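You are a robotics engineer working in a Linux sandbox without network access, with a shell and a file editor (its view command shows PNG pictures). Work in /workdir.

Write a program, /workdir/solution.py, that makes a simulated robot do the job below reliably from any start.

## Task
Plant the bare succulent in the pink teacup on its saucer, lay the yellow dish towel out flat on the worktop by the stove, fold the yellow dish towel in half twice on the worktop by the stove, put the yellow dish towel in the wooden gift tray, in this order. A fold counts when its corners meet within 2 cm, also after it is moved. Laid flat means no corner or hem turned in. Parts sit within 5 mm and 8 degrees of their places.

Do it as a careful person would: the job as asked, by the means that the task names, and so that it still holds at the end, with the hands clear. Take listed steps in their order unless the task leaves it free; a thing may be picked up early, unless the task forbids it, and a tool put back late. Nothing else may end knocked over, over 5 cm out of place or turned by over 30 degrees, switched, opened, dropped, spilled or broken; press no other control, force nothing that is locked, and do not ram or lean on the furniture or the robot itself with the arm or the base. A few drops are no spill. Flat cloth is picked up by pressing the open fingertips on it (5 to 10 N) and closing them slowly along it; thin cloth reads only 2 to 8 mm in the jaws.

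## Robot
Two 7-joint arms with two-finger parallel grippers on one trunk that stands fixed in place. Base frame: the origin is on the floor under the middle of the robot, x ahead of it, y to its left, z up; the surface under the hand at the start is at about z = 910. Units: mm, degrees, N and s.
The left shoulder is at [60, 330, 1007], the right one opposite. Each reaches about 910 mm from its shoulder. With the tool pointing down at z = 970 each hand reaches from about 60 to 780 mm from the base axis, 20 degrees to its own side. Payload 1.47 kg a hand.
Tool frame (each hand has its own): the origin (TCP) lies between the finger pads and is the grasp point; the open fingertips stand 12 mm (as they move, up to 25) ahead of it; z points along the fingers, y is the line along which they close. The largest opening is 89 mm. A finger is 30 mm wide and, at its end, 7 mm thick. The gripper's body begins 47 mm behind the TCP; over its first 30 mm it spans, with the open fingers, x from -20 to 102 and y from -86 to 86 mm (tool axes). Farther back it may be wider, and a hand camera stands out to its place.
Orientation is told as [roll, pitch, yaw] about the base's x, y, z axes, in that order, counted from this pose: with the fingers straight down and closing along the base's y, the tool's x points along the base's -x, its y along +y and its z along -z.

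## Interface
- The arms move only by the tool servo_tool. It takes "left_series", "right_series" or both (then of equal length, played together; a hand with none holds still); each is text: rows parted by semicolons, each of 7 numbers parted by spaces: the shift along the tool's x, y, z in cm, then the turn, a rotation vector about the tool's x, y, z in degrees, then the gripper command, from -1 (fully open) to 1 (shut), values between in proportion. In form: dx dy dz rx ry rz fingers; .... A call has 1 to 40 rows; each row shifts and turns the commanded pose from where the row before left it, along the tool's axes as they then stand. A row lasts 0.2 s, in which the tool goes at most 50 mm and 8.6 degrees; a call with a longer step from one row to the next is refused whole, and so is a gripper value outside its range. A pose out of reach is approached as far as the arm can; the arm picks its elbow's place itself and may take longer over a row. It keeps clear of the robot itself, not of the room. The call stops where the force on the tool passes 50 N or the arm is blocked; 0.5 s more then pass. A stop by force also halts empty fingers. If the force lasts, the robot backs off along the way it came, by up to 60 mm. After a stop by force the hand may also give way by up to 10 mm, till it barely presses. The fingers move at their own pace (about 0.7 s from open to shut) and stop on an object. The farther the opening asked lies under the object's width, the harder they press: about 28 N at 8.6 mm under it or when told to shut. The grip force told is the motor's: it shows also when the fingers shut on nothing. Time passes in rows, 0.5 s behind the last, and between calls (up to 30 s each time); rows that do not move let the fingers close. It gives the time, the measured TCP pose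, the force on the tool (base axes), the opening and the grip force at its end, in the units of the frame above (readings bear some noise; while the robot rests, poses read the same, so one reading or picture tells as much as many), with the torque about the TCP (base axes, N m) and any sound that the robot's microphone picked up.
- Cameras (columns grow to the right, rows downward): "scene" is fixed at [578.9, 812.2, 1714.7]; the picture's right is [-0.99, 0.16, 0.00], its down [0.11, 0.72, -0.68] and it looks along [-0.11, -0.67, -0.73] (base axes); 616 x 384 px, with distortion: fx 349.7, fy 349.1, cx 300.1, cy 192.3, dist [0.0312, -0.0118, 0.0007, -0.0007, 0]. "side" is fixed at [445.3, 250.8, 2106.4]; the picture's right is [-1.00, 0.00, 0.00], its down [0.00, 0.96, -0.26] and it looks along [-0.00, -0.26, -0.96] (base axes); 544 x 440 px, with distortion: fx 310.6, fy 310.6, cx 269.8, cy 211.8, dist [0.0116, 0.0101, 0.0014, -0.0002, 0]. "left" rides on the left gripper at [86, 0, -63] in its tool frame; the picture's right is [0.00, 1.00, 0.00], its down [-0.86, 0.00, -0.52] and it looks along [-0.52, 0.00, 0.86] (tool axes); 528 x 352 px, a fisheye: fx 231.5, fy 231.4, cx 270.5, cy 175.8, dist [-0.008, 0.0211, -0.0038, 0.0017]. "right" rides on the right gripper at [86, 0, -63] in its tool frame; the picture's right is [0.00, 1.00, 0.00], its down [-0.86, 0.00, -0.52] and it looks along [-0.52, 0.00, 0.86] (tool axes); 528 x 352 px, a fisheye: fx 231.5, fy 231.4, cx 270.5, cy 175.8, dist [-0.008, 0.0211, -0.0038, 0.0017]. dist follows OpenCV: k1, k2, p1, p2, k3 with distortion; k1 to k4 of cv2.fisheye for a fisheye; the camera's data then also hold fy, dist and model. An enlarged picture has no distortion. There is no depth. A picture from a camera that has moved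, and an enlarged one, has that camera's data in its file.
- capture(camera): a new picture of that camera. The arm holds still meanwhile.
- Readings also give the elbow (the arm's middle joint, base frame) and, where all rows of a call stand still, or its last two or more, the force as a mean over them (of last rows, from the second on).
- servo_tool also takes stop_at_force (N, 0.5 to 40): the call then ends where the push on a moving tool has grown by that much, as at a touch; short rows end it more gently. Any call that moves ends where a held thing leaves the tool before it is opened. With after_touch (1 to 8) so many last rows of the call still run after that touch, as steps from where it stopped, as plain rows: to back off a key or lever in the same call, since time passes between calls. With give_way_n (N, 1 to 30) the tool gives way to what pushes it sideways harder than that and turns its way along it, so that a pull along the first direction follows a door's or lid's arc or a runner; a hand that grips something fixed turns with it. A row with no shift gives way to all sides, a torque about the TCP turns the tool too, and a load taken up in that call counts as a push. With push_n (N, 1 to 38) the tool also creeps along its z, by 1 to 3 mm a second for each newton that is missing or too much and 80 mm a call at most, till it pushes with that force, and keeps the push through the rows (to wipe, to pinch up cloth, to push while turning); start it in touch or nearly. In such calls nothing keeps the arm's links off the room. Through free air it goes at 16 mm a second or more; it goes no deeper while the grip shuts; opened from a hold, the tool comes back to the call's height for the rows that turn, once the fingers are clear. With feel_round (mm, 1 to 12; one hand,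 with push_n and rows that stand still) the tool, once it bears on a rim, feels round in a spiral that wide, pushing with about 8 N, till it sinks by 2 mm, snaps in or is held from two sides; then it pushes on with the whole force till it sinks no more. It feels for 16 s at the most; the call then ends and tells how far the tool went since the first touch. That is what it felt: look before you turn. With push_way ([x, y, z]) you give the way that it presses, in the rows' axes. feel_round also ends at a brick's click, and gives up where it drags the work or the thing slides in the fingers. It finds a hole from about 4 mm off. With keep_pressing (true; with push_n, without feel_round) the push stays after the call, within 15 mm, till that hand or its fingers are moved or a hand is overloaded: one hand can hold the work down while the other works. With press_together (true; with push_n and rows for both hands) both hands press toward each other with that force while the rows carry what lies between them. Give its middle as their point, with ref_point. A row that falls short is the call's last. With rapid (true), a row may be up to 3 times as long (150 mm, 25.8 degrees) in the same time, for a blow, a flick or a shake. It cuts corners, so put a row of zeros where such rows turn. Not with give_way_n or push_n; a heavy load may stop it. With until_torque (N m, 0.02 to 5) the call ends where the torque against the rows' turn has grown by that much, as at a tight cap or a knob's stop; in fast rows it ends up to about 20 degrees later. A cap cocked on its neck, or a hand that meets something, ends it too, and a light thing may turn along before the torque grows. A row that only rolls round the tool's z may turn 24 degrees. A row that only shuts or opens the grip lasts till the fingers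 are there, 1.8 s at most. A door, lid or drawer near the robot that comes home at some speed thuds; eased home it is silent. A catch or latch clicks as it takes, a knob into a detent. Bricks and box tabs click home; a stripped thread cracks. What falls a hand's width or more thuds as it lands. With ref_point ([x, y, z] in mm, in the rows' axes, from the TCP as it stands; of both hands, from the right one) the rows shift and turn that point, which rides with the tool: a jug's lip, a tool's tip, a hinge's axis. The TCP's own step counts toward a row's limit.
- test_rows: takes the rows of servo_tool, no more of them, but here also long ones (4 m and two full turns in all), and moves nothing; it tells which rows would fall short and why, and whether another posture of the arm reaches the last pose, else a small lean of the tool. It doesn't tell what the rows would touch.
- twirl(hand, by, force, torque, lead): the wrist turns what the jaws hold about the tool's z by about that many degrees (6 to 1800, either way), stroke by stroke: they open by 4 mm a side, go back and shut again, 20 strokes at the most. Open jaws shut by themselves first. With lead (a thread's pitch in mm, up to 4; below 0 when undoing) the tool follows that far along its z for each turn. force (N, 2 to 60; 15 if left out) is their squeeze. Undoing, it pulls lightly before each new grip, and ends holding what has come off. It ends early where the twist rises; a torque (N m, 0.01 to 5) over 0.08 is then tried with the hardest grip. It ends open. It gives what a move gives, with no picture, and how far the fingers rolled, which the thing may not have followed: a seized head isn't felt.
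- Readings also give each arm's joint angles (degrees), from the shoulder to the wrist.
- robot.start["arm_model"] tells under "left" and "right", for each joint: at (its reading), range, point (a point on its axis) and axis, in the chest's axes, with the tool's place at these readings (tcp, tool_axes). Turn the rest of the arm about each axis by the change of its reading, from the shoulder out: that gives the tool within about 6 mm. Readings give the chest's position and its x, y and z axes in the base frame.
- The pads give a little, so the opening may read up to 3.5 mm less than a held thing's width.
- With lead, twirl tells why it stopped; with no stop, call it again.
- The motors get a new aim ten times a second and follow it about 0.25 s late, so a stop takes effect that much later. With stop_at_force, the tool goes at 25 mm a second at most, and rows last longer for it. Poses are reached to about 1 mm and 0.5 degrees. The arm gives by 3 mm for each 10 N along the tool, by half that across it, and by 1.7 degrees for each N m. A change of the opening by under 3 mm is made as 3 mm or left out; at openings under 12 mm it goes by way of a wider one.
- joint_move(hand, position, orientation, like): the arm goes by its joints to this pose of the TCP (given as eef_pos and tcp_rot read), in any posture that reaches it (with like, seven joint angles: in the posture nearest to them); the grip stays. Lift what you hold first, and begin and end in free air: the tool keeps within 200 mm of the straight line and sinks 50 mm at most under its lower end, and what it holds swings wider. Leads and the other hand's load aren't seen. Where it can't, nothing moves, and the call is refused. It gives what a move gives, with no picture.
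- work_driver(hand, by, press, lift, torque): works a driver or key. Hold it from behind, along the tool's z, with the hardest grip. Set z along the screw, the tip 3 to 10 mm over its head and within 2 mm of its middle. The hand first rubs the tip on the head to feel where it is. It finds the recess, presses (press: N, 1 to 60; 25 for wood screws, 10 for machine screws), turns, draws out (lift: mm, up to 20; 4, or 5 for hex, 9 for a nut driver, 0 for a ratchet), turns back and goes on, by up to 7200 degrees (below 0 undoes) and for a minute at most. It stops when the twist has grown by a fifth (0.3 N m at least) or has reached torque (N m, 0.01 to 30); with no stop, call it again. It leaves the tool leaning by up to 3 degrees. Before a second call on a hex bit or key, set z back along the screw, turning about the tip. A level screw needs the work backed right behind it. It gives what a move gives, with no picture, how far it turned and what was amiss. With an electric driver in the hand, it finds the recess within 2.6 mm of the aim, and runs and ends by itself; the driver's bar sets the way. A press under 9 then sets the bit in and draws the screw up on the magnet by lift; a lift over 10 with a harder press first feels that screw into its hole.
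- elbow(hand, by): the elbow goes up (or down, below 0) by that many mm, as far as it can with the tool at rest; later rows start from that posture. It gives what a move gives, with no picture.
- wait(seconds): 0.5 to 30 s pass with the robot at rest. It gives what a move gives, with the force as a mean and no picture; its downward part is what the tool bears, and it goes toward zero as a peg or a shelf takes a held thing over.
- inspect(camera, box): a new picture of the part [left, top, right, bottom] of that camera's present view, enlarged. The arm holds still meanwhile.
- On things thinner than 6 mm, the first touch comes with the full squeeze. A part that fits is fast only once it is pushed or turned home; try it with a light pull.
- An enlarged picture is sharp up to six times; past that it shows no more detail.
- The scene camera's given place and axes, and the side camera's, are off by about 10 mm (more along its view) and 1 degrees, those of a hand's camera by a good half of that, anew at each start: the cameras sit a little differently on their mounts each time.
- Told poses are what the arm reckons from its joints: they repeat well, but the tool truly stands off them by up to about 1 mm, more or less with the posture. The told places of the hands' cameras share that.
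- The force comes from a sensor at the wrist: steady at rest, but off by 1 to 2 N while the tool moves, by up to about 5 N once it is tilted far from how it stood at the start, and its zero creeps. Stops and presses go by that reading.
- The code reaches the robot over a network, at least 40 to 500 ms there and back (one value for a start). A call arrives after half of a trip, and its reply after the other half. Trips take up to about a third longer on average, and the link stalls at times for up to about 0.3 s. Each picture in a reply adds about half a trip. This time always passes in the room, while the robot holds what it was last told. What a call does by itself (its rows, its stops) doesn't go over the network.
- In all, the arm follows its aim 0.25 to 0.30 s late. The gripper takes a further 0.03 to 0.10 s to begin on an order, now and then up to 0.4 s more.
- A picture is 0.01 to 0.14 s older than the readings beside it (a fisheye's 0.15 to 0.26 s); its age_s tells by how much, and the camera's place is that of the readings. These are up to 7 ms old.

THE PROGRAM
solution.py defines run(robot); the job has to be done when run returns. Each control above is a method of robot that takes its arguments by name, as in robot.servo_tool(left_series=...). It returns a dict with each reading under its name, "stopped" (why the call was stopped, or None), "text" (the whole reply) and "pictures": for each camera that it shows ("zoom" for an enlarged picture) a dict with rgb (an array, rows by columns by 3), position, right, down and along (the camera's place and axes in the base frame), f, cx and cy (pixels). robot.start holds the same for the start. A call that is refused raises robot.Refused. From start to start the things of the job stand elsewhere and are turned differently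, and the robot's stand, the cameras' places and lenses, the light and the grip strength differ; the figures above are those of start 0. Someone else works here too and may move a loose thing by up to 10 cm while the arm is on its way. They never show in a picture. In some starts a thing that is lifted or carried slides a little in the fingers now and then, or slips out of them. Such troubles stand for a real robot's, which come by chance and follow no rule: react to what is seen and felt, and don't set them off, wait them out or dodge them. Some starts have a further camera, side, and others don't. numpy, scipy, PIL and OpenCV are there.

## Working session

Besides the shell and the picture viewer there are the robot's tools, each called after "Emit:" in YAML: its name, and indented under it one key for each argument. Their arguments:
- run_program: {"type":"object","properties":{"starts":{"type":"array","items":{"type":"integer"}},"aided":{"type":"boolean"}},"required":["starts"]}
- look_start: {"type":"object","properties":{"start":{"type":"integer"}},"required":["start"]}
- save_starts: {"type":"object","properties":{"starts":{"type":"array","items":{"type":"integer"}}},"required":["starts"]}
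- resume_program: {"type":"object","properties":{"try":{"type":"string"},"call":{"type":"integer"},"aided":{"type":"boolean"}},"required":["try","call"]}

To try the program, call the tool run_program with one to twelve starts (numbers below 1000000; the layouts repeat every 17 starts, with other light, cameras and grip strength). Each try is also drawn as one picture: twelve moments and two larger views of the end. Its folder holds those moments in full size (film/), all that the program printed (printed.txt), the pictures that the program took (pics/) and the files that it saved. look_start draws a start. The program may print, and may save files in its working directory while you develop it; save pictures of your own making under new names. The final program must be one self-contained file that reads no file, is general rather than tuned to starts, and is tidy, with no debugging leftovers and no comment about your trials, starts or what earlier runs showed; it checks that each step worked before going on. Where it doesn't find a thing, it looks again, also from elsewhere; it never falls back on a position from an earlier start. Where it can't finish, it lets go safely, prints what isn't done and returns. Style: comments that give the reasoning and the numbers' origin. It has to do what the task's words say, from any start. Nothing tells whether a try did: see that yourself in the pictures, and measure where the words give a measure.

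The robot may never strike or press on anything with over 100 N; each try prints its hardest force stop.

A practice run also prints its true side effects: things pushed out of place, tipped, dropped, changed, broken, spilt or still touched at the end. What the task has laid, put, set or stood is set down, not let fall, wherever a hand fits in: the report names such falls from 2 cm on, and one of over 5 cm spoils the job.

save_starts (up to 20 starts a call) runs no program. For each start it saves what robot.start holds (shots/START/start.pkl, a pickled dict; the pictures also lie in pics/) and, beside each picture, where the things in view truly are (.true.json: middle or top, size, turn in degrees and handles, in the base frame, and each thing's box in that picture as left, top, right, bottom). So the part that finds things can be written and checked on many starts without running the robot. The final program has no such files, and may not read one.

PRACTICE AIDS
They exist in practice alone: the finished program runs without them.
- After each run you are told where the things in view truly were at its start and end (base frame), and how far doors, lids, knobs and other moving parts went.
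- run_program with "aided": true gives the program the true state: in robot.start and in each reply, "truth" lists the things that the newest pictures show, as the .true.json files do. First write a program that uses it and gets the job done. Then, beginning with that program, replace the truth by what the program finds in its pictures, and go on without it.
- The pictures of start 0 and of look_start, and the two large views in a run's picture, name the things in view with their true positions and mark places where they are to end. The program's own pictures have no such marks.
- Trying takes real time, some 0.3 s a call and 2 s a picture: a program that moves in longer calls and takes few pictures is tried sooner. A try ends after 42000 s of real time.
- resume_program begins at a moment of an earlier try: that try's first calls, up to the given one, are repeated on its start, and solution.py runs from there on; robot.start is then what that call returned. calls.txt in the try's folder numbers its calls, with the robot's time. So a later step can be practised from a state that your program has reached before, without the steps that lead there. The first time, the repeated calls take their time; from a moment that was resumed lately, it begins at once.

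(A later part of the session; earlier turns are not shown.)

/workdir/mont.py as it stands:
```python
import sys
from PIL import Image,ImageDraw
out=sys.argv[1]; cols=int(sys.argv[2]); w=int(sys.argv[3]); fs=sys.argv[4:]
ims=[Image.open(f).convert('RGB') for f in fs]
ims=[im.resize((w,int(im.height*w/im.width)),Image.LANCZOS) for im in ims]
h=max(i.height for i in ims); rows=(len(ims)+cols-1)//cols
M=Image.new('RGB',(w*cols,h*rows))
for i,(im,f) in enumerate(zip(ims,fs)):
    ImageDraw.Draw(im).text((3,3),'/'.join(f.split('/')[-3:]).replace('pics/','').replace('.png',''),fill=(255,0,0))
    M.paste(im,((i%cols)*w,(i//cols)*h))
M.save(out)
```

Emit:
run_program:
  starts: [6,9,4,2,5,8,12,15]
  aided: true

```text
start 6: the program ran to its end; ended at 233 s after 142 calls; force stops 0; side effects: none; picture: runs/046_start6/film.png
truly, at the start (base frame, mm): small pink saucer middle [573.0, -280.0, 919.0], turned -95.0 degrees; pink teacup middle [706.0, -235.0, 936.0], turned 177.0 degrees; bare succulent middle [765.0, -419.0, 945.0], turned -141.0 degrees; yellow dish towel middle [598.0, -93.0, 933.0], its own corners [[492.0, 3.0, 922.0], [610.0, -12.0, 911.0], [667.0, -211.0, 911.0], [542.0, -77.0, 965.0]], 23% lying open; worktop by the stove top [510.0, -100.0, 910.0], turned -90.0 degrees; tray top [552.0, 305.0, 917.0], turned -117.0 degrees; green trellis dome middle [308.0, -650.0, 948.0], turned -90.0 degrees; sweet pea seedling middle [257.0, -770.0, 951.0], turned -90.0 degrees; sweet pea seedling middle [257.0, -842.0, 951.0], turned -90.0 degrees; wooden gift tray middle [552.0, 305.0, 930.0], turned -117.0 degrees; old red saucepan middle [402.0, -775.0, 962.0], turned -90.0 degrees; blue trellis hoop middle [526.0, -650.0,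 918.0], turned -90.0 degrees
truly, at the end (base frame, mm): small pink saucer middle [571.0, -287.0, 919.0], turned -97.0 degrees; pink teacup middle [564.0, -286.0, 941.0], turned 174.0 degrees; bare succulent middle [783.0, -347.0, 945.0], turned -143.0 degrees; yellow dish towel middle [598.0, -93.0, 933.0], its own corners [[492.0, 3.0, 922.0], [610.0, -12.0, 911.0], [667.0, -211.0, 911.0], [542.0, -77.0, 965.0]], 23% lying open; worktop by the stove top [510.0, -100.0, 910.0], turned -90.0 degrees; tray top [552.0, 305.0, 917.0], turned -117.0 degrees; wooden gift tray middle [552.0, 305.0, 930.0], turned -117.0 degrees; blue trellis hoop middle [526.0, -650.0, 918.0], turned -90.0 degrees
Traceback (most recent call last):
  File "solution.py", line 1527, in run
    try: main(robot)
         ~~~~^^^^^^^
  File "solution.py", line 1537, in main
    Planter(arms,eyes,views).run()
    ~~~~~~~~~~~~~~~~~~~~~~~~~~~~^^
  File "solution.py", line 1327, in run
    persist(self.put_plant, self.let_go, self.planted)
    ~~~~~~~^^^^^^^^^^^^^^^^^^^^^^^^^^^^^^^^^^^^^^^^^^^
  File "solution.py", line 42, in persist
    raise Failed(trouble)
<run_path>.Failed: a pose was out of reach
short! AGAIN(hover:a pose was out of reach) short! AGAIN(reach:a pose was out of reach) short! AGAIN(reach:a pose was out of reach) short! AGAIN(bring:a pose was out of reach) short! AGAIN(bring:a pose was out of reach) short! AGAIN(bring:a pose was out of reach) end[103/119/108] t232 rt722

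start 9: the program ran to its end; ended at 130 s after 96 calls; force stops 0; side effects: none; picture: runs/046_start9/film.png
truly, at the start (base frame, mm): small pink saucer middle [497.0, -260.0, 919.0], turned -95.0 degrees; pink teacup middle [699.0, -249.0, 936.0], turned -146.0 degrees; bare succulent middle [692.0, -499.0, 945.0], turned 149.0 degrees; yellow dish towel middle [605.0, -54.0, 935.0], its own corners [[531.0, 64.0, 937.0], [625.0, 32.0, 911.0], [653.0, -172.0, 911.0], [575.0, 33.0, 944.0]], 22% lying open; worktop by the stove top [510.0, -50.0, 910.0], turned -90.0 degrees; tray top [499.0, 310.0, 917.0], turned -84.0 degrees; green trellis dome middle [308.0, -600.0, 948.0], turned -90.0 degrees; sweet pea seedling middle [257.0, -720.0, 951.0], turned -90.0 degrees; sweet pea seedling middle [257.0, -792.0, 951.0], turned -90.0 degrees; old red saucepan middle [402.0, -725.0, 962.0], turned -90.0 degrees; sweet pea seedling middle [257.0, -864.0, 951.0], turned -90.0 degrees; beaded cane middle [462.0, -945.0, 1060.0], turned -90.0 degrees; blue trellis hoop middle [526.0, -600.0, 918.0], turned -90.0 degrees; yellow ball finial middle [252.0, -932.0, 929.0], turned -90.0 degrees; beaded cane middle [462.0, -995.0, 1060.0], turned -90.0 degrees
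truly, at the end (base frame, mm): small pink saucer middle [558.0, -289.0, 919.0], turned -100.0 degrees; pink teacup middle [549.0, -292.0, 941.0], turned -150.0 degrees; bare succulent middle [555.0, -289.0, 962.0], turned 171.0 degrees; yellow dish towel middle [605.0, -54.0, 935.0], its own corners [[531.0, 64.0, 937.0], [625.0, 32.0, 911.0], [653.0, -172.0, 911.0], [575.0, 33.0, 944.0]], 22% lying open; worktop by the stove top [510.0, -50.0, 910.0], turned -90.0 degrees; tray top [499.0, 310.0, 917.0], turned -84.0 degrees; blue trellis hoop middle [526.0, -600.0, 918.0], turned -90.0 degrees; wooden gift tray middle [499.0, 310.0, 930.0], turned -84.0 degrees; green trellis dome middle [308.0, -600.0, 948.0], turned -90.0 degrees
AGAIN(bring:what the hand carried slipped out) planted 1.9 2.3 tilt 0 0 end[54/102/59] t130 rt396

start 4: the program ran to its end; ended at 87 s after 66 calls; force stops 0; side effects: none; picture: runs/046_start4/film.png
truly, at the start (base frame, mm): small pink saucer middle [536.0, -353.0, 919.0], turned -81.0 degrees; pink teacup middle [663.0, -267.0, 936.0], turned -63.0 degrees; bare succulent middle [684.0, -448.0, 945.0], turned -152.0 degrees; yellow dish towel middle [559.0, -6.0, 933.0], its own corners [[477.0, 102.0, 922.0], [572.0, 69.0, 923.0], [613.0, -117.0, 911.0], [497.0, 37.0, 946.0]], 19% lying open; worktop by the stove top [510.0, 0.0, 910.0], turned -90.0 degrees; tray top [535.0, 471.0, 917.0], turned -83.0 degrees
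truly, at the end (base frame, mm): small pink saucer middle [535.0, -352.0, 919.0], turned -82.0 degrees; pink teacup middle [536.0, -359.0, 941.0], turned -73.0 degrees; bare succulent middle [533.0, -351.0, 962.0], turned -147.0 degrees; yellow dish towel middle [559.0, -6.0, 933.0], its own corners [[477.0, 102.0, 922.0], [572.0, 69.0, 923.0], [613.0, -117.0, 911.0], [497.0, 37.0, 946.0]], 19% lying open; worktop by the stove top [510.0, 0.0, 910.0], turned -90.0 degrees; tray top [535.0, 471.0, 917.0], turned -83.0 degrees; blue trellis hoop middle [526.0, -550.0, 918.0], turned -90.0 degrees; green trellis dome middle [308.0, -550.0, 948.0], turned -90.0 degrees; wooden gift tray middle [535.0, 471.0, 930.0], turned -83.0 degrees; sweet pea seedling middle [257.0, -670.0, 951.0], turned -90.0 degrees; old red saucepan middle [402.0, -675.0, 962.0], turned -90.0 degrees; trellis leaflet middle [716.0, -710.0, 1043.0], turned -90.0 degrees
planted 2.3 0.7 tilt 0 0 end[72/100/84] t87 rt278

start 2: the program ran to its end; ended at 190 s after 99 calls; force stops 0; side effects: none; picture: runs/046_start2/film.png
truly, at the start (base frame, mm): small pink saucer middle [418.0, -210.0, 919.0], turned -13.0 degrees; pink teacup middle [634.0, -30.0, 936.0], turned 103.0 degrees; bare succulent middle [731.0, -265.0, 945.0], turned 56.0 degrees; yellow dish towel middle [704.0, 117.0, 937.0], its own corners [[592.0, 218.0, 916.0], [687.0, 194.0, 911.0], [765.0, 19.0, 911.0], [649.0, 173.0, 952.0]], 19% lying open; worktop by the stove top [510.0, 100.0, 910.0], turned -90.0 degrees; tray top [492.0, 491.0, 917.0], turned -96.0 degrees; green trellis dome middle [308.0, -450.0, 948.0], turned -90.0 degrees; sweet pea seedling middle [257.0, -570.0, 951.0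], turned -90.0 degrees; sweet pea seedling middle [257.0, -642.0, 951.0], turned -90.0 degrees; old red saucepan middle [402.0, -575.0, 962.0], turned -90.0 degrees; sweet pea seedling middle [257.0, -714.0, 951.0], turned -90.0 degrees; beaded cane middle [462.0, -795.0, 1060.0], turned -90.0 degrees; blue trellis hoop middle [526.0, -450.0, 918.0], turned -90.0 degrees; yellow ball finial middle [252.0, -782.0, 929.0], turned -90.0 degrees; beaded cane middle [462.0, -845.0, 1060.0], turned -90.0 degrees
truly, at the end (base frame, mm): small pink saucer middle [338.0, -227.0, 919.0], turned -13.0 degrees; pink teacup middle [335.0, -218.0, 941.0], turned 101.0 degrees; bare succulent middle [339.0, -226.0, 962.0], turned 71.0 degrees; yellow dish towel middle [704.0, 117.0, 937.0], its own corners [[592.0, 218.0, 916.0], [687.0, 194.0, 911.0], [765.0, 19.0, 911.0], [649.0, 173.0, 952.0]], 19% lying open; worktop by the stove top [510.0, 100.0, 910.0], turned -90.0 degrees; tray top [492.0, 491.0, 917.0], turned -96.0 degrees; green trellis dome middle [308.0, -450.0, 948.0], turned -90.0 degrees; wooden gift tray middle [492.0, 491.0, 930.0], turned -96.0 degrees; sweet pea seedling middle [257.0, -570.0, 951.0], turned -90.0 degrees; blue trellis hoop middle [526.0, -450.0, 918.0], turned -90.0 degrees; sweet pea seedling middle [257.0, -642.0, 951.0], turned -90.0 degrees
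planted 1.3 2.4 tilt 0 0 end[81/98/59] t189 rt548

start 5: the program ran to its end; ended at 105 s after 73 calls; force stops 0; side effects: none; picture: runs/046_start5/film.png
truly, at the start (base frame, mm): small pink saucer middle [478.0, -195.0, 919.0], turned -143.0 degrees; pink teacup middle [673.0, -338.0, 936.0], turned -73.0 degrees; bare succulent middle [443.0, -350.0, 945.0], turned 54.0 degrees; yellow dish towel middle [697.0, 7.0, 936.0], its own corners [[591.0, 99.0, 918.0], [681.0, 80.0, 913.0], [789.0, -67.0, 911.0], [615.0, 38.0, 945.0]], 17% lying open; worktop by the stove top [510.0, 0.0, 910.0], turned -90.0 degrees; tray top [524.0, 473.0, 917.0], turned -102.0 degrees
truly, at the end (base frame, mm): small pink saucer middle [561.0, -288.0, 919.0], turned -156.0 degrees; pink teacup middle [566.0, -296.0, 941.0], turned -69.0 degrees; bare succulent middle [564.0, -287.0, 962.0], turned 61.0 degrees; yellow dish towel middle [697.0, 7.0, 936.0], its own corners [[591.0, 99.0, 918.0], [681.0, 80.0, 913.0], [789.0, -67.0, 911.0], [615.0, 38.0, 945.0]], 17% lying open; worktop by the stove top [510.0, 0.0, 910.0], turned -90.0 degrees; tray top [524.0, 473.0, 917.0], turned -102.0 degrees; blue trellis hoop middle [526.0, -550.0, 918.0], turned -90.0 degrees; green trellis dome middle [308.0, -550.0, 948.0], turned -90.0 degrees; wooden gift tray middle [524.0, 473.0, 930.0], turned -102.0 degrees
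planted 1.8 1.4 tilt 0 0 end[70/92/84] t104 rt333

start 8: the program ran to its end; ended at 105 s after 72 calls; force stops 0; side effects: none; picture: runs/046_start8/film.png
truly, at the start (base frame, mm): small pink saucer middle [561.0, -138.0, 919.0], turned -61.0 degrees; pink teacup middle [727.0, -345.0, 936.0], turned -78.0 degrees; bare succulent middle [475.0, -354.0, 945.0], turned -77.0 degrees; yellow dish towel middle [707.0, 34.0, 934.0], its own corners [[575.0, 76.0, 917.0], [676.0, 116.0, 926.0], [815.0, -34.0, 911.0], [635.0, 67.0, 951.0]], 22% lying open; worktop by the stove top [510.0, 0.0, 910.0], turned -90.0 degrees; tray top [564.0, 311.0, 917.0], turned -96.0 degrees
truly, at the end (base frame, mm): small pink saucer middle [559.0, -288.0, 919.0], turned -78.0 degrees; pink teacup middle [563.0, -297.0, 941.0], turned -70.0 degrees; bare succulent middle [562.0, -290.0, 962.0], turned -71.0 degrees; yellow dish towel middle [707.0, 34.0, 934.0], its own corners [[575.0, 76.0, 917.0], [676.0, 116.0, 926.0], [815.0, -34.0, 911.0], [635.0, 67.0, 951.0]], 22% lying open; worktop by the stove top [510.0, 0.0, 910.0], turned -90.0 degrees; tray top [564.0, 311.0, 917.0], turned -96.0 degrees; blue trellis hoop middle [526.0, -550.0, 918.0], turned -90.0 degrees; green trellis dome middle [308.0, -550.0, 948.0], turned -90.0 degrees; wooden gift tray middle [564.0, 311.0, 930.0], turned -96.0 degrees
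planted 1.1 2.5 tilt 0 0 end[69/109/68] t104 rt282

start 12: the program ran to its end; ended at 117 s after 84 calls; force stops 0; side effects: none; picture: runs/046_start12/film.png
truly, at the start (base frame, mm): small pink saucer middle [567.0, -317.0, 919.0], turned -161.0 degrees; pink teacup middle [581.0, -180.0, 936.0], turned 122.0 degrees; bare succulent middle [705.0, -343.0, 945.0], turned -154.0 degrees; yellow dish towel middle [564.0, -43.0, 930.0], its own corners [[512.0, 102.0, 913.0], [591.0, 41.0, 911.0], [551.0, -136.0, 911.0], [444.0, -108.0, 912.0]], 25% lying open; worktop by the stove top [510.0, 0.0, 910.0], turned -90.0 degrees; tray top [577.0, 433.0, 917.0], turned -92.0 degrees; green trellis dome middle [308.0, -550.0, 948.0], turned -90.0 degrees; sweet pea seedling middle [257.0, -670.0, 951.0], turned -90.0 degrees; old red saucepan middle [402.0, -675.0, 962.0], turned -90.0 degrees; sweet pea seedling middle [257.0, -742.0, 951.0], turned -90.0 degrees; sweet pea seedling middle [257.0, -814.0, 951.0], turned -90.0 degrees; beaded cane middle [462.0, -895.0, 1060.0], turned -90.0 degrees; blue trellis hoop middle [526.0, -550.0, 918.0], turned -90.0 degrees; beaded cane middle [462.0, -945.0, 1060.0], turned -90.0 degrees; yellow ball finial middle [252.0, -882.0, 929.0], turned -90.0 degrees; beaded cane middle [462.0, -995.0, 1060.0], turned -90.0 degrees
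truly, at the end (base frame, mm): small pink saucer middle [568.0, -317.0, 919.0], turned -161.0 degrees; pink teacup middle [567.0, -308.0, 941.0], turned 108.0 degrees; bare succulent middle [569.0, -317.0, 962.0], turned -150.0 degrees; yellow dish towel middle [564.0, -45.0, 928.0], its own corners [[512.0, 101.0, 913.0], [591.0, 41.0, 911.0], [553.0, -138.0, 911.0], [440.0, -112.0, 912.0]], 28% lying open; worktop by the stove top [510.0, 0.0, 910.0], turned -90.0 degrees; tray top [577.0, 433.0, 917.0], turned -92.0 degrees; blue trellis hoop middle [526.0, -550.0, 918.0], turned -90.0 degrees; green trellis dome middle [308.0, -550.0, 948.0], turned -90.0 degrees; wooden gift tray middle [577.0, 433.0, 930.0], turned -92.0 degrees
planted 1.8 0.9 tilt 0 0 end[99/115] t116 rt328

start 15: the program ran to its end; ended at 155 s after 90 calls; force stops 0; side effects: none; picture: runs/046_start15/film.png
truly, at the start (base frame, mm): small pink saucer middle [486.0, -186.0, 919.0], turned -130.0 degrees; pink teacup middle [701.0, -228.0, 936.0], turned -105.0 degrees; bare succulent middle [704.0, -326.0, 945.0], turned 126.0 degrees; yellow dish towel middle [654.0, -12.0, 933.0], its own corners [[543.0, 88.0, 917.0], [650.0, 83.0, 927.0], [745.0, -106.0, 911.0], [625.0, 52.0, 961.0]], 21% lying open; worktop by the stove top [510.0, 0.0, 910.0], turned -90.0 degrees; tray top [616.0, 467.0, 917.0], turned -94.0 degrees; green trellis dome middle [308.0, -550.0, 948.0], turned -90.0 degrees; sweet pea seedling middle [257.0, -670.0, 951.0], turned -90.0 degrees; old red saucepan middle [402.0, -675.0, 962.0], turned -90.0 degrees; sweet pea seedling middle [257.0, -742.0, 951.0], turned -90.0 degrees; sweet pea seedling middle [257.0, -814.0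, 951.0], turned -90.0 degrees; beaded cane middle [462.0, -895.0, 1060.0], turned -90.0 degrees; blue trellis hoop middle [526.0, -550.0, 918.0], turned -90.0 degrees; beaded cane middle [462.0, -945.0, 1060.0], turned -90.0 degrees; yellow ball finial middle [252.0, -882.0, 929.0], turned -90.0 degrees; beaded cane middle [462.0, -995.0, 1060.0], turned -90.0 degrees
truly, at the end (base frame, mm): small pink saucer middle [561.0, -289.0, 919.0], turned -145.0 degrees; pink teacup middle [559.0, -297.0, 941.0], turned -109.0 degrees; bare succulent middle [562.0, -289.0, 962.0], turned 132.0 degrees; yellow dish towel middle [654.0, -12.0, 933.0], its own corners [[543.0, 88.0, 917.0], [650.0, 83.0, 927.0], [745.0, -106.0, 911.0], [625.0, 52.0, 961.0]], 21% lying open; worktop by the stove top [510.0, 0.0, 910.0], turned -90.0 degrees; tray top [616.0, 467.0, 917.0], turned -94.0 degrees; blue trellis hoop middle [526.0, -550.0, 918.0], turned -90.0 degrees; green trellis dome middle [308.0, -550.0, 948.0], turned -90.0 degrees
planted 1.1 0.5 tilt 0 0 end[99/107/52] t153 rt454
```

```bash
cd /workdir; for s in 6 9 2 15; do echo == $s; cut -c1-330 runs/046_start$s/log.txt | head -48; done
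```

```text
== 6
#13 t26 spot saucer 0.78 [ 573. -280.] err [0. 0.]
#13 t26 spot teacup 0.61 [ 717. -235.] err [2.  0.5]
#13 t26 spot succulent 0.92 [ 765. -421.] err [ 0. -2.]
#16 t30 spot saucer 0.63 [ 573. -282.] err [ 0. -2.]
#16 t30 choose_grip saucer (155, 0) to [ 570. -290.]
#19 t34 spot saucer 0.65 [ 573. -281.] err [ 0. -1.]
#26 t41 spot saucer 0.74 [ 572. -288.] err [ 1. -1.]
#26 t41 cup_seated False [145.  53.] 910.0
#29 t44 spot teacup 0.74 [ 716. -238.] err [ 1.  -2.5]
#29 t44 choose_grip teacup (135, -10) to [ 572. -288.]
#32 t48 spot teacup 0.56 [ 715. -237.] err [ 0.  -1.5]
#38 t59 spot saucer 0.58 [ 573. -288.] err [ 2. -1.]
#40 t60 spot saucer 0.57 [ 572. -288.] err [ 1. -1.]
#42 t64 touch [ 573.2 -288.3  953.4] True [ 0.3  0.  -0.2]
#43 t65 touch [ 572.9 -288.1  953.4] True [0.2 0.  0. ]
#47 t70 spot saucer 0.80 [ 571. -287.] err [0. 0.]
#47 t70 cup_seated True [1.5 0.5] 915.0
#50 t71 spot saucer 0.80 [ 571. -287.] err [0. 0.]
#50 t71 spot succulent 0.00 [ 765. -421.] False
#50 t71 planted False [ 194. -134.]
#53 t74 spot succulent 0.56 [ 764. -420.] err [-1. -1.]
#53 t74 choose_grip succulent (15, 15) to [ 571. -287.]
#56 t80 spot succulent 0.50 [ 799. -345.] err [11.  7.]
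#57 t82 SHORT ['persist', 'put_plant', 'reach', 'hover', 'move'] {'right': (array([ 799., -345., 1045.]), 14, array([14.6,  3.6]), 'at', array([ 790.5, -360.7, 1043.3]), 12, [0.3, 57.8, -20.6, 21.7, 22.8, 87.5, 160.8])}
#57 t82 >> AGAIN(hover:a pose was out of reach)
#61 t90 spot saucer 0.79 [ 571. -287.] err [0. 0.]
#61 t90 spot succulent 0.00 [ 799. -345.] False
#61 t90 planted False [228. -58.]
#64 t93 spot succulent 0.57 [ 788. -354.] err [ 0. -2.]
#64 t93 choose_grip succulent (15, 15) to [ 571. -287.]
#67 t101 spot succulent 0.51 [ 796. -349.] err [8. 3.]
#69 t102 spot succulent 0.51 [ 797. -349.] err [9. 3.]
#70 t103 SHORT ['run', 'persist', 'put_plant', 'reach', 'move'] {'right': (array([ 797., -349., 1030.]), 14, array([14.6,  3.5]), 'at', array([ 790. , -351.4, 1043.6]), 13, [4.6, 58.0, -36.6, 23.8, 37.0, 88.4, 157.6])}
#70 t103 >> AGAIN(reach:a pose was out of reach)
#74 t110 spot saucer 0.80 [ 571. -287.] err [0. 0.]
#74 t110 spot succulent 0.00 [ 797. -349.] False
#74 t110 planted False [226. -62.]
#77 t113 spot succulent 0.59 [ 787. -353.] err [-1. -1.]
#77 t113 choose_grip succulent (15, 15) to [ 571. -287.]
#80 t120 spot succulent 0.49 [ 796. -350.] err [8. 2.]
#82 t122 spot succulent 0.51 [ 795. -349.] err [7. 3.]
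#83 t123 SHORT ['run', 'persist', 'put_plant', 'reach', 'move'] {'right': (array([ 795., -349., 1030.]), 14, array([14.6,  3.5]), 'at', array([ 790.1, -351.6, 1045.4]), 13, [5.7, 60.6, -51.5, 21.1, 51.1, 91.3, 156.5])}
#83 t123 >> AGAIN(reach:a pose was out of reach)
#87 t130 spot saucer 0.80 [ 571. -288.] err [ 0. -1.]
#87 t130 spot succulent 0.00 [ 795. -349.] False
#87 t130 planted False [224. -61.]
#90 t133 spot succulent 0.60 [ 787. -354.] err [-1. -2.]
#90 t133 choose_grip succulent (15, 15) to [ 571. -288.]
== 9
#13 t24 spot saucer 0.74 [ 498. -262.] err [ 1. -2.]
#13 t24 spot teacup 0.60 [ 711. -247.] err [ 4.5 -3. ]
#13 t24 spot succulent 0.91 [ 693. -502.] err [ 1. -3.]
#16 t28 spot saucer 0.75 [ 497. -263.] err [ 0. -3.]
#16 t28 choose_grip saucer (155, 0) to [ 560. -290.]
#19 t31 spot saucer 0.59 [ 499. -262.] err [ 2. -2.]
#26 t38 spot saucer 0.76 [ 557. -291.] err [-1. -3.]
#26 t38 cup_seated False [154.  44.] 910.0
#29 t41 spot teacup 0.75 [ 707. -247.] err [ 0.5 -3. ]
#29 t41 choose_grip teacup (45, 15) to [ 557. -291.]
#32 t47 spot teacup 0.54 [ 708. -244.] err [ 1.5 -0. ]
#38 t57 spot saucer 0.52 [ 557. -290.] err [-1. -2.]
#40 t58 spot saucer 0.48 [ 557. -290.] err [-1. -2.]
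#42 t61 touch [ 558.  -290.3  953.1] True [-0.6 -0.3 -0.5]
#43 t62 touch [ 557.8 -290.3  953.1] True [-0.6 -0.2 -0.1]
#47 t69 spot saucer 0.77 [ 558. -291.] err [ 0. -2.]
#47 t69 cup_seated True [-1.  -1.5] 915.0
#50 t70 spot saucer 0.77 [ 558. -292.] err [ 0. -3.]
#50 t70 spot succulent 0.00 [ 693. -502.] False
#50 t70 planted False [ 135. -210.]
#53 t72 spot succulent 0.58 [ 691. -501.] err [-1. -2.]
#53 t72 choose_grip succulent (305, 10) to [ 558. -292.]
#56 t78 spot succulent 0.50 [ 695. -506.] err [ 3. -7.]
#65 t90 spot saucer 0.55 [ 558. -288.] err [0. 1.]
#67 t91 spot saucer 0.52 [ 559. -288.] err [1. 1.]
#69 t93 touch [ 558.9 -288.5 1037.1] True [ 0.3  0.3 -0.2]
#71 t96 touch [ 566.4 -287.6 1037.1] True [0.3 0.  0.7]
#73 t98 touch [ 552.4 -288.8 1037.2] True [0.6 0.2 0. ]
#75 t101 touch [ 561.8 -281.  1037.2] True [0.5 0.  0.6]
#77 t103 touch [ 555.9 -294.3 1036.5] True [ 0.7  0.1 -0.1]
#79 t106 touch [ 554.9 -281.4 1037.5] True [0.8 0.3 0.6]
#81 t110 touch [ 562.8 -294.1  997.8] True [0.1 0.2 0.8]
#85 t117 spot saucer 0.78 [ 557. -292.] err [-1. -3.]
#85 t117 spot succulent 0.75 [ 554. -289.] err [-1. -3.]
#85 t117 planted False [-3.  3.]
#85 t117 choose_grip succulent (175, 0) to [ 557. -292.]
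#92 t127 STOP _dmove stopped in row 3 (right hand): the held thing left the tool; the commanded pose is now the measured one
#92 t127 >> AGAIN(bring:what the hand carried slipped out)
#96 t130 spot saucer 0.78 [ 557. -292.] err [-1. -3.]
#96 t130 spot succulent 0.76 [ 555. -291.] err [ 0. -2.]
#96 t130 >> planted 1.9 2.3 tilt 0 0
#96 t130 planted True [-2.  1.]
== 2
#13 t32 spot saucer 0.74 [ 417. -211.] err [-1. -1.]
#13 t32 spot teacup 0.61 [636. -40.] err [-0.  -1.2]
#13 t32 spot succulent 0.87 [ 732. -265.] err [1. 0.]
#16 t36 spot saucer 0.77 [ 416. -211.] err [-2. -1.]
#16 t36 choose_grip saucer (175, 0) to [ 560. -290.]
#19 t41 spot saucer 0.65 [ 417. -211.] err [-1. -1.]
#26 t52 spot saucer 0.01 [ 560. -290.] False
#28 t56 spot saucer 0.34 [ 560. -290.] False
#30 t58 spot saucer 0.29 [ 560. -290.] False
#32 t64 spot saucer 0.77 [ 342. -226.] err [-2. -3.]
#35 t68 spot saucer 0.74 [ 342. -225.] err [-2. -2.]
#35 t68 cup_seated False [294. 185.] 910.0
#38 t73 spot teacup 0.71 [634. -41.] err [-2.  -2.2]
#38 t73 choose_grip teacup (75, 5) to [ 342. -225.]
#41 t81 spot teacup 0.61 [634. -39.] err [-2.  -0.2]
#47 t95 spot saucer 0.57 [ 342. -225.] err [-2. -2.]
#49 t97 spot saucer 0.52 [ 342. -225.] err [-2. -2.]
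#51 t102 touch [ 341.5 -225.4  953.4] True [0.  0.  0.4]
#52 t104 touch [ 341.7 -225.4  953.4] True [ 0.  -0.1  0.3]
#56 t110 spot saucer 0.76 [ 340. -226.] err [-3. -1.]
#56 t110 cup_seated True [-0.5 -1. ] 915.0
#59 t113 spot saucer 0.75 [ 340. -226.] err [-3. -1.]
#59 t113 spot succulent 0.00 [ 732. -265.] False
#59 t113 planted False [392. -39.]
#62 t118 spot succulent 0.60 [ 730. -266.] err [-1. -1.]
#62 t118 choose_grip succulent (15, 10) to [ 340. -226.]
#65 t127 spot succulent 0.56 [ 736. -262.] err [5. 3.]
#73 t144 spot saucer 0.55 [ 340. -225.] err [-3.  0.]
#75 t146 spot saucer 0.52 [ 339. -225.] err [-4.  0.]
#77 t152 touch [ 338.3 -224.6  997.3] True [ 0.5  0.5 -0.2]
#78 t153 touch [ 338.3 -224.4  996.9] True [0.9 0.6 0.7]
#82 t161 spot saucer 0.75 [ 336. -228.] err [-2. -1.]
#82 t161 spot succulent 0.77 [ 332. -228.] err [-2. -1.]
#82 t161 planted False [-4.  0.]
#82 t161 choose_grip succulent (175, 0) to [ 336. -228.]
#91 t176 spot saucer 0.54 [ 338. -227.] err [0. 0.]
#93 t178 spot saucer 0.55 [ 337. -227.] err [-1.  0.]
#95 t184 touch [ 337.3 -226.8  997.6] True [0.3 0.1 0.9]
#99 t189 spot saucer 0.75 [ 335. -228.] err [-3. -1.]
#99 t189 spot succulent 0.77 [ 336. -227.] err [-3. -1.]
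#99 t189 >> planted 1.3 2.4 tilt 0 0
#99 t189 planted True [1. 1.]
== 15
#13 t30 spot saucer 0.78 [ 486. -187.] err [ 0. -1.]
#13 t30 spot teacup 0.61 [ 702. -220.] err [-1.3 -0.7]
#13 t30 spot succulent 0.92 [ 705. -328.] err [ 1. -2.]
#16 t34 spot saucer 0.88 [ 483. -187.] err [-3. -1.]
#16 t34 choose_grip saucer (135, 0) to [ 560. -290.]
#19 t39 spot saucer 0.81 [ 484. -187.] err [-2. -1.]
#26 t50 spot saucer 0.88 [ 559. -291.] err [-2. -2.]
#26 t50 cup_seated False [143.  71.] 910.0
#29 t53 spot teacup 0.69 [ 702. -222.] err [-1.3 -2.7]
#29 t53 choose_grip teacup (35, 10) to [ 559. -291.]
#32 t62 spot teacup 0.60 [ 701. -218.] err [-2.3  1.3]
#38 t72 spot saucer 0.69 [ 559. -288.] err [-2.  1.]
#40 t75 spot saucer 0.60 [ 558. -288.] err [-3.  1.]
#42 t79 touch [ 558.6 -287.9  952.8] True [-0.5 -0.1  0.5]
#46 t87 spot saucer 0.90 [ 558. -290.] err [-2. -1.]
#46 t87 cup_seated True [-1.5  2. ] 915.0
#49 t89 spot saucer 0.90 [ 558. -290.] err [-2. -1.]
#49 t89 spot succulent 0.00 [ 705. -328.] False
#49 t89 planted False [147. -38.]
#52 t92 spot succulent 0.61 [ 701. -326.] err [-3.  0.]
#52 t92 choose_grip succulent (175, -5) to [ 558. -290.]
#55 t97 spot succulent 0.61 [ 699. -326.] err [-5.  0.]
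#64 t113 spot saucer 0.69 [ 560. -289.] err [0. 0.]
#66 t115 spot saucer 0.66 [ 559. -289.] err [-1.  0.]
#68 t120 touch [ 558.5 -289.   997.3] True [-0.3  0.   0.5]
#72 t125 spot saucer 0.88 [ 558. -290.] err [-3. -1.]
#72 t125 spot succulent 0.75 [ 562. -290.] err [-2. -1.]
#72 t125 planted False [4. 0.]
#72 t125 choose_grip succulent (175, 0) to [ 558. -290.]
#82 t141 spot saucer 0.71 [ 559. -289.] err [-2.  0.]
#84 t143 spot saucer 0.70 [ 560. -289.] err [-1.  0.]
#86 t149 touch [ 560.3 -289.4  996.8] True [ 0.  -0.2  0.5]
#90 t153 spot saucer 0.89 [ 558. -290.] err [-3. -1.]
#90 t153 spot succulent 0.75 [ 559. -290.] err [-3. -1.]
#90 t153 >> planted 1.1 0.5 tilt 0 0
#90 t153 planted True [1. 0.]
```

```bash
cd /workdir; sed -n '55,64p;84,96p' runs/046_start9/calls.txt | cut -c1-260; python3 mont.py v/m.png 3 520 runs/046_start9/pics/05[5-9]_right.png runs/046_start9/pics/06*_right.png runs/046_start9/pics/08*zoom.png runs/046_start9/pics/09*zoom.png runs/046_start6/pics/056_right.png
```

```text
55 77.8 s servo_tool
56 77.9 s capture
57 79.0 s servo_tool
58 81.6 s servo_tool
59 82.8 s servo_tool
60 83.8 s servo_tool
61 84.8 s servo_tool
62 86.0 s servo_tool
63 87.5 s servo_tool
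64 89.9 s servo_tool
84 116.8 s capture
85 116.8 s inspect
86 118.4 s servo_tool
87 119.6 s servo_tool
88 122.2 s servo_tool
89 123.6 s servo_tool
90 125.1 s servo_tool
91 126.2 s servo_tool
92 127.1 s servo_tool
93 128.9 s servo_tool
94 130.1 s servo_tool
95 130.1 s capture
96 130.2 s inspectTraceback (most recent call last):
  File "/workdir/mont.py", line 4, in <module>
    ims=[Image.open(f).convert('RGB') for f in fs]
         ~~~~~~~~~~^^^
    fp = builtins.open(filename, "rb")
FileNotFoundError: [Errno 2] No such file or directory: 'runs/046_start9/pics/08*zoom.png'
```

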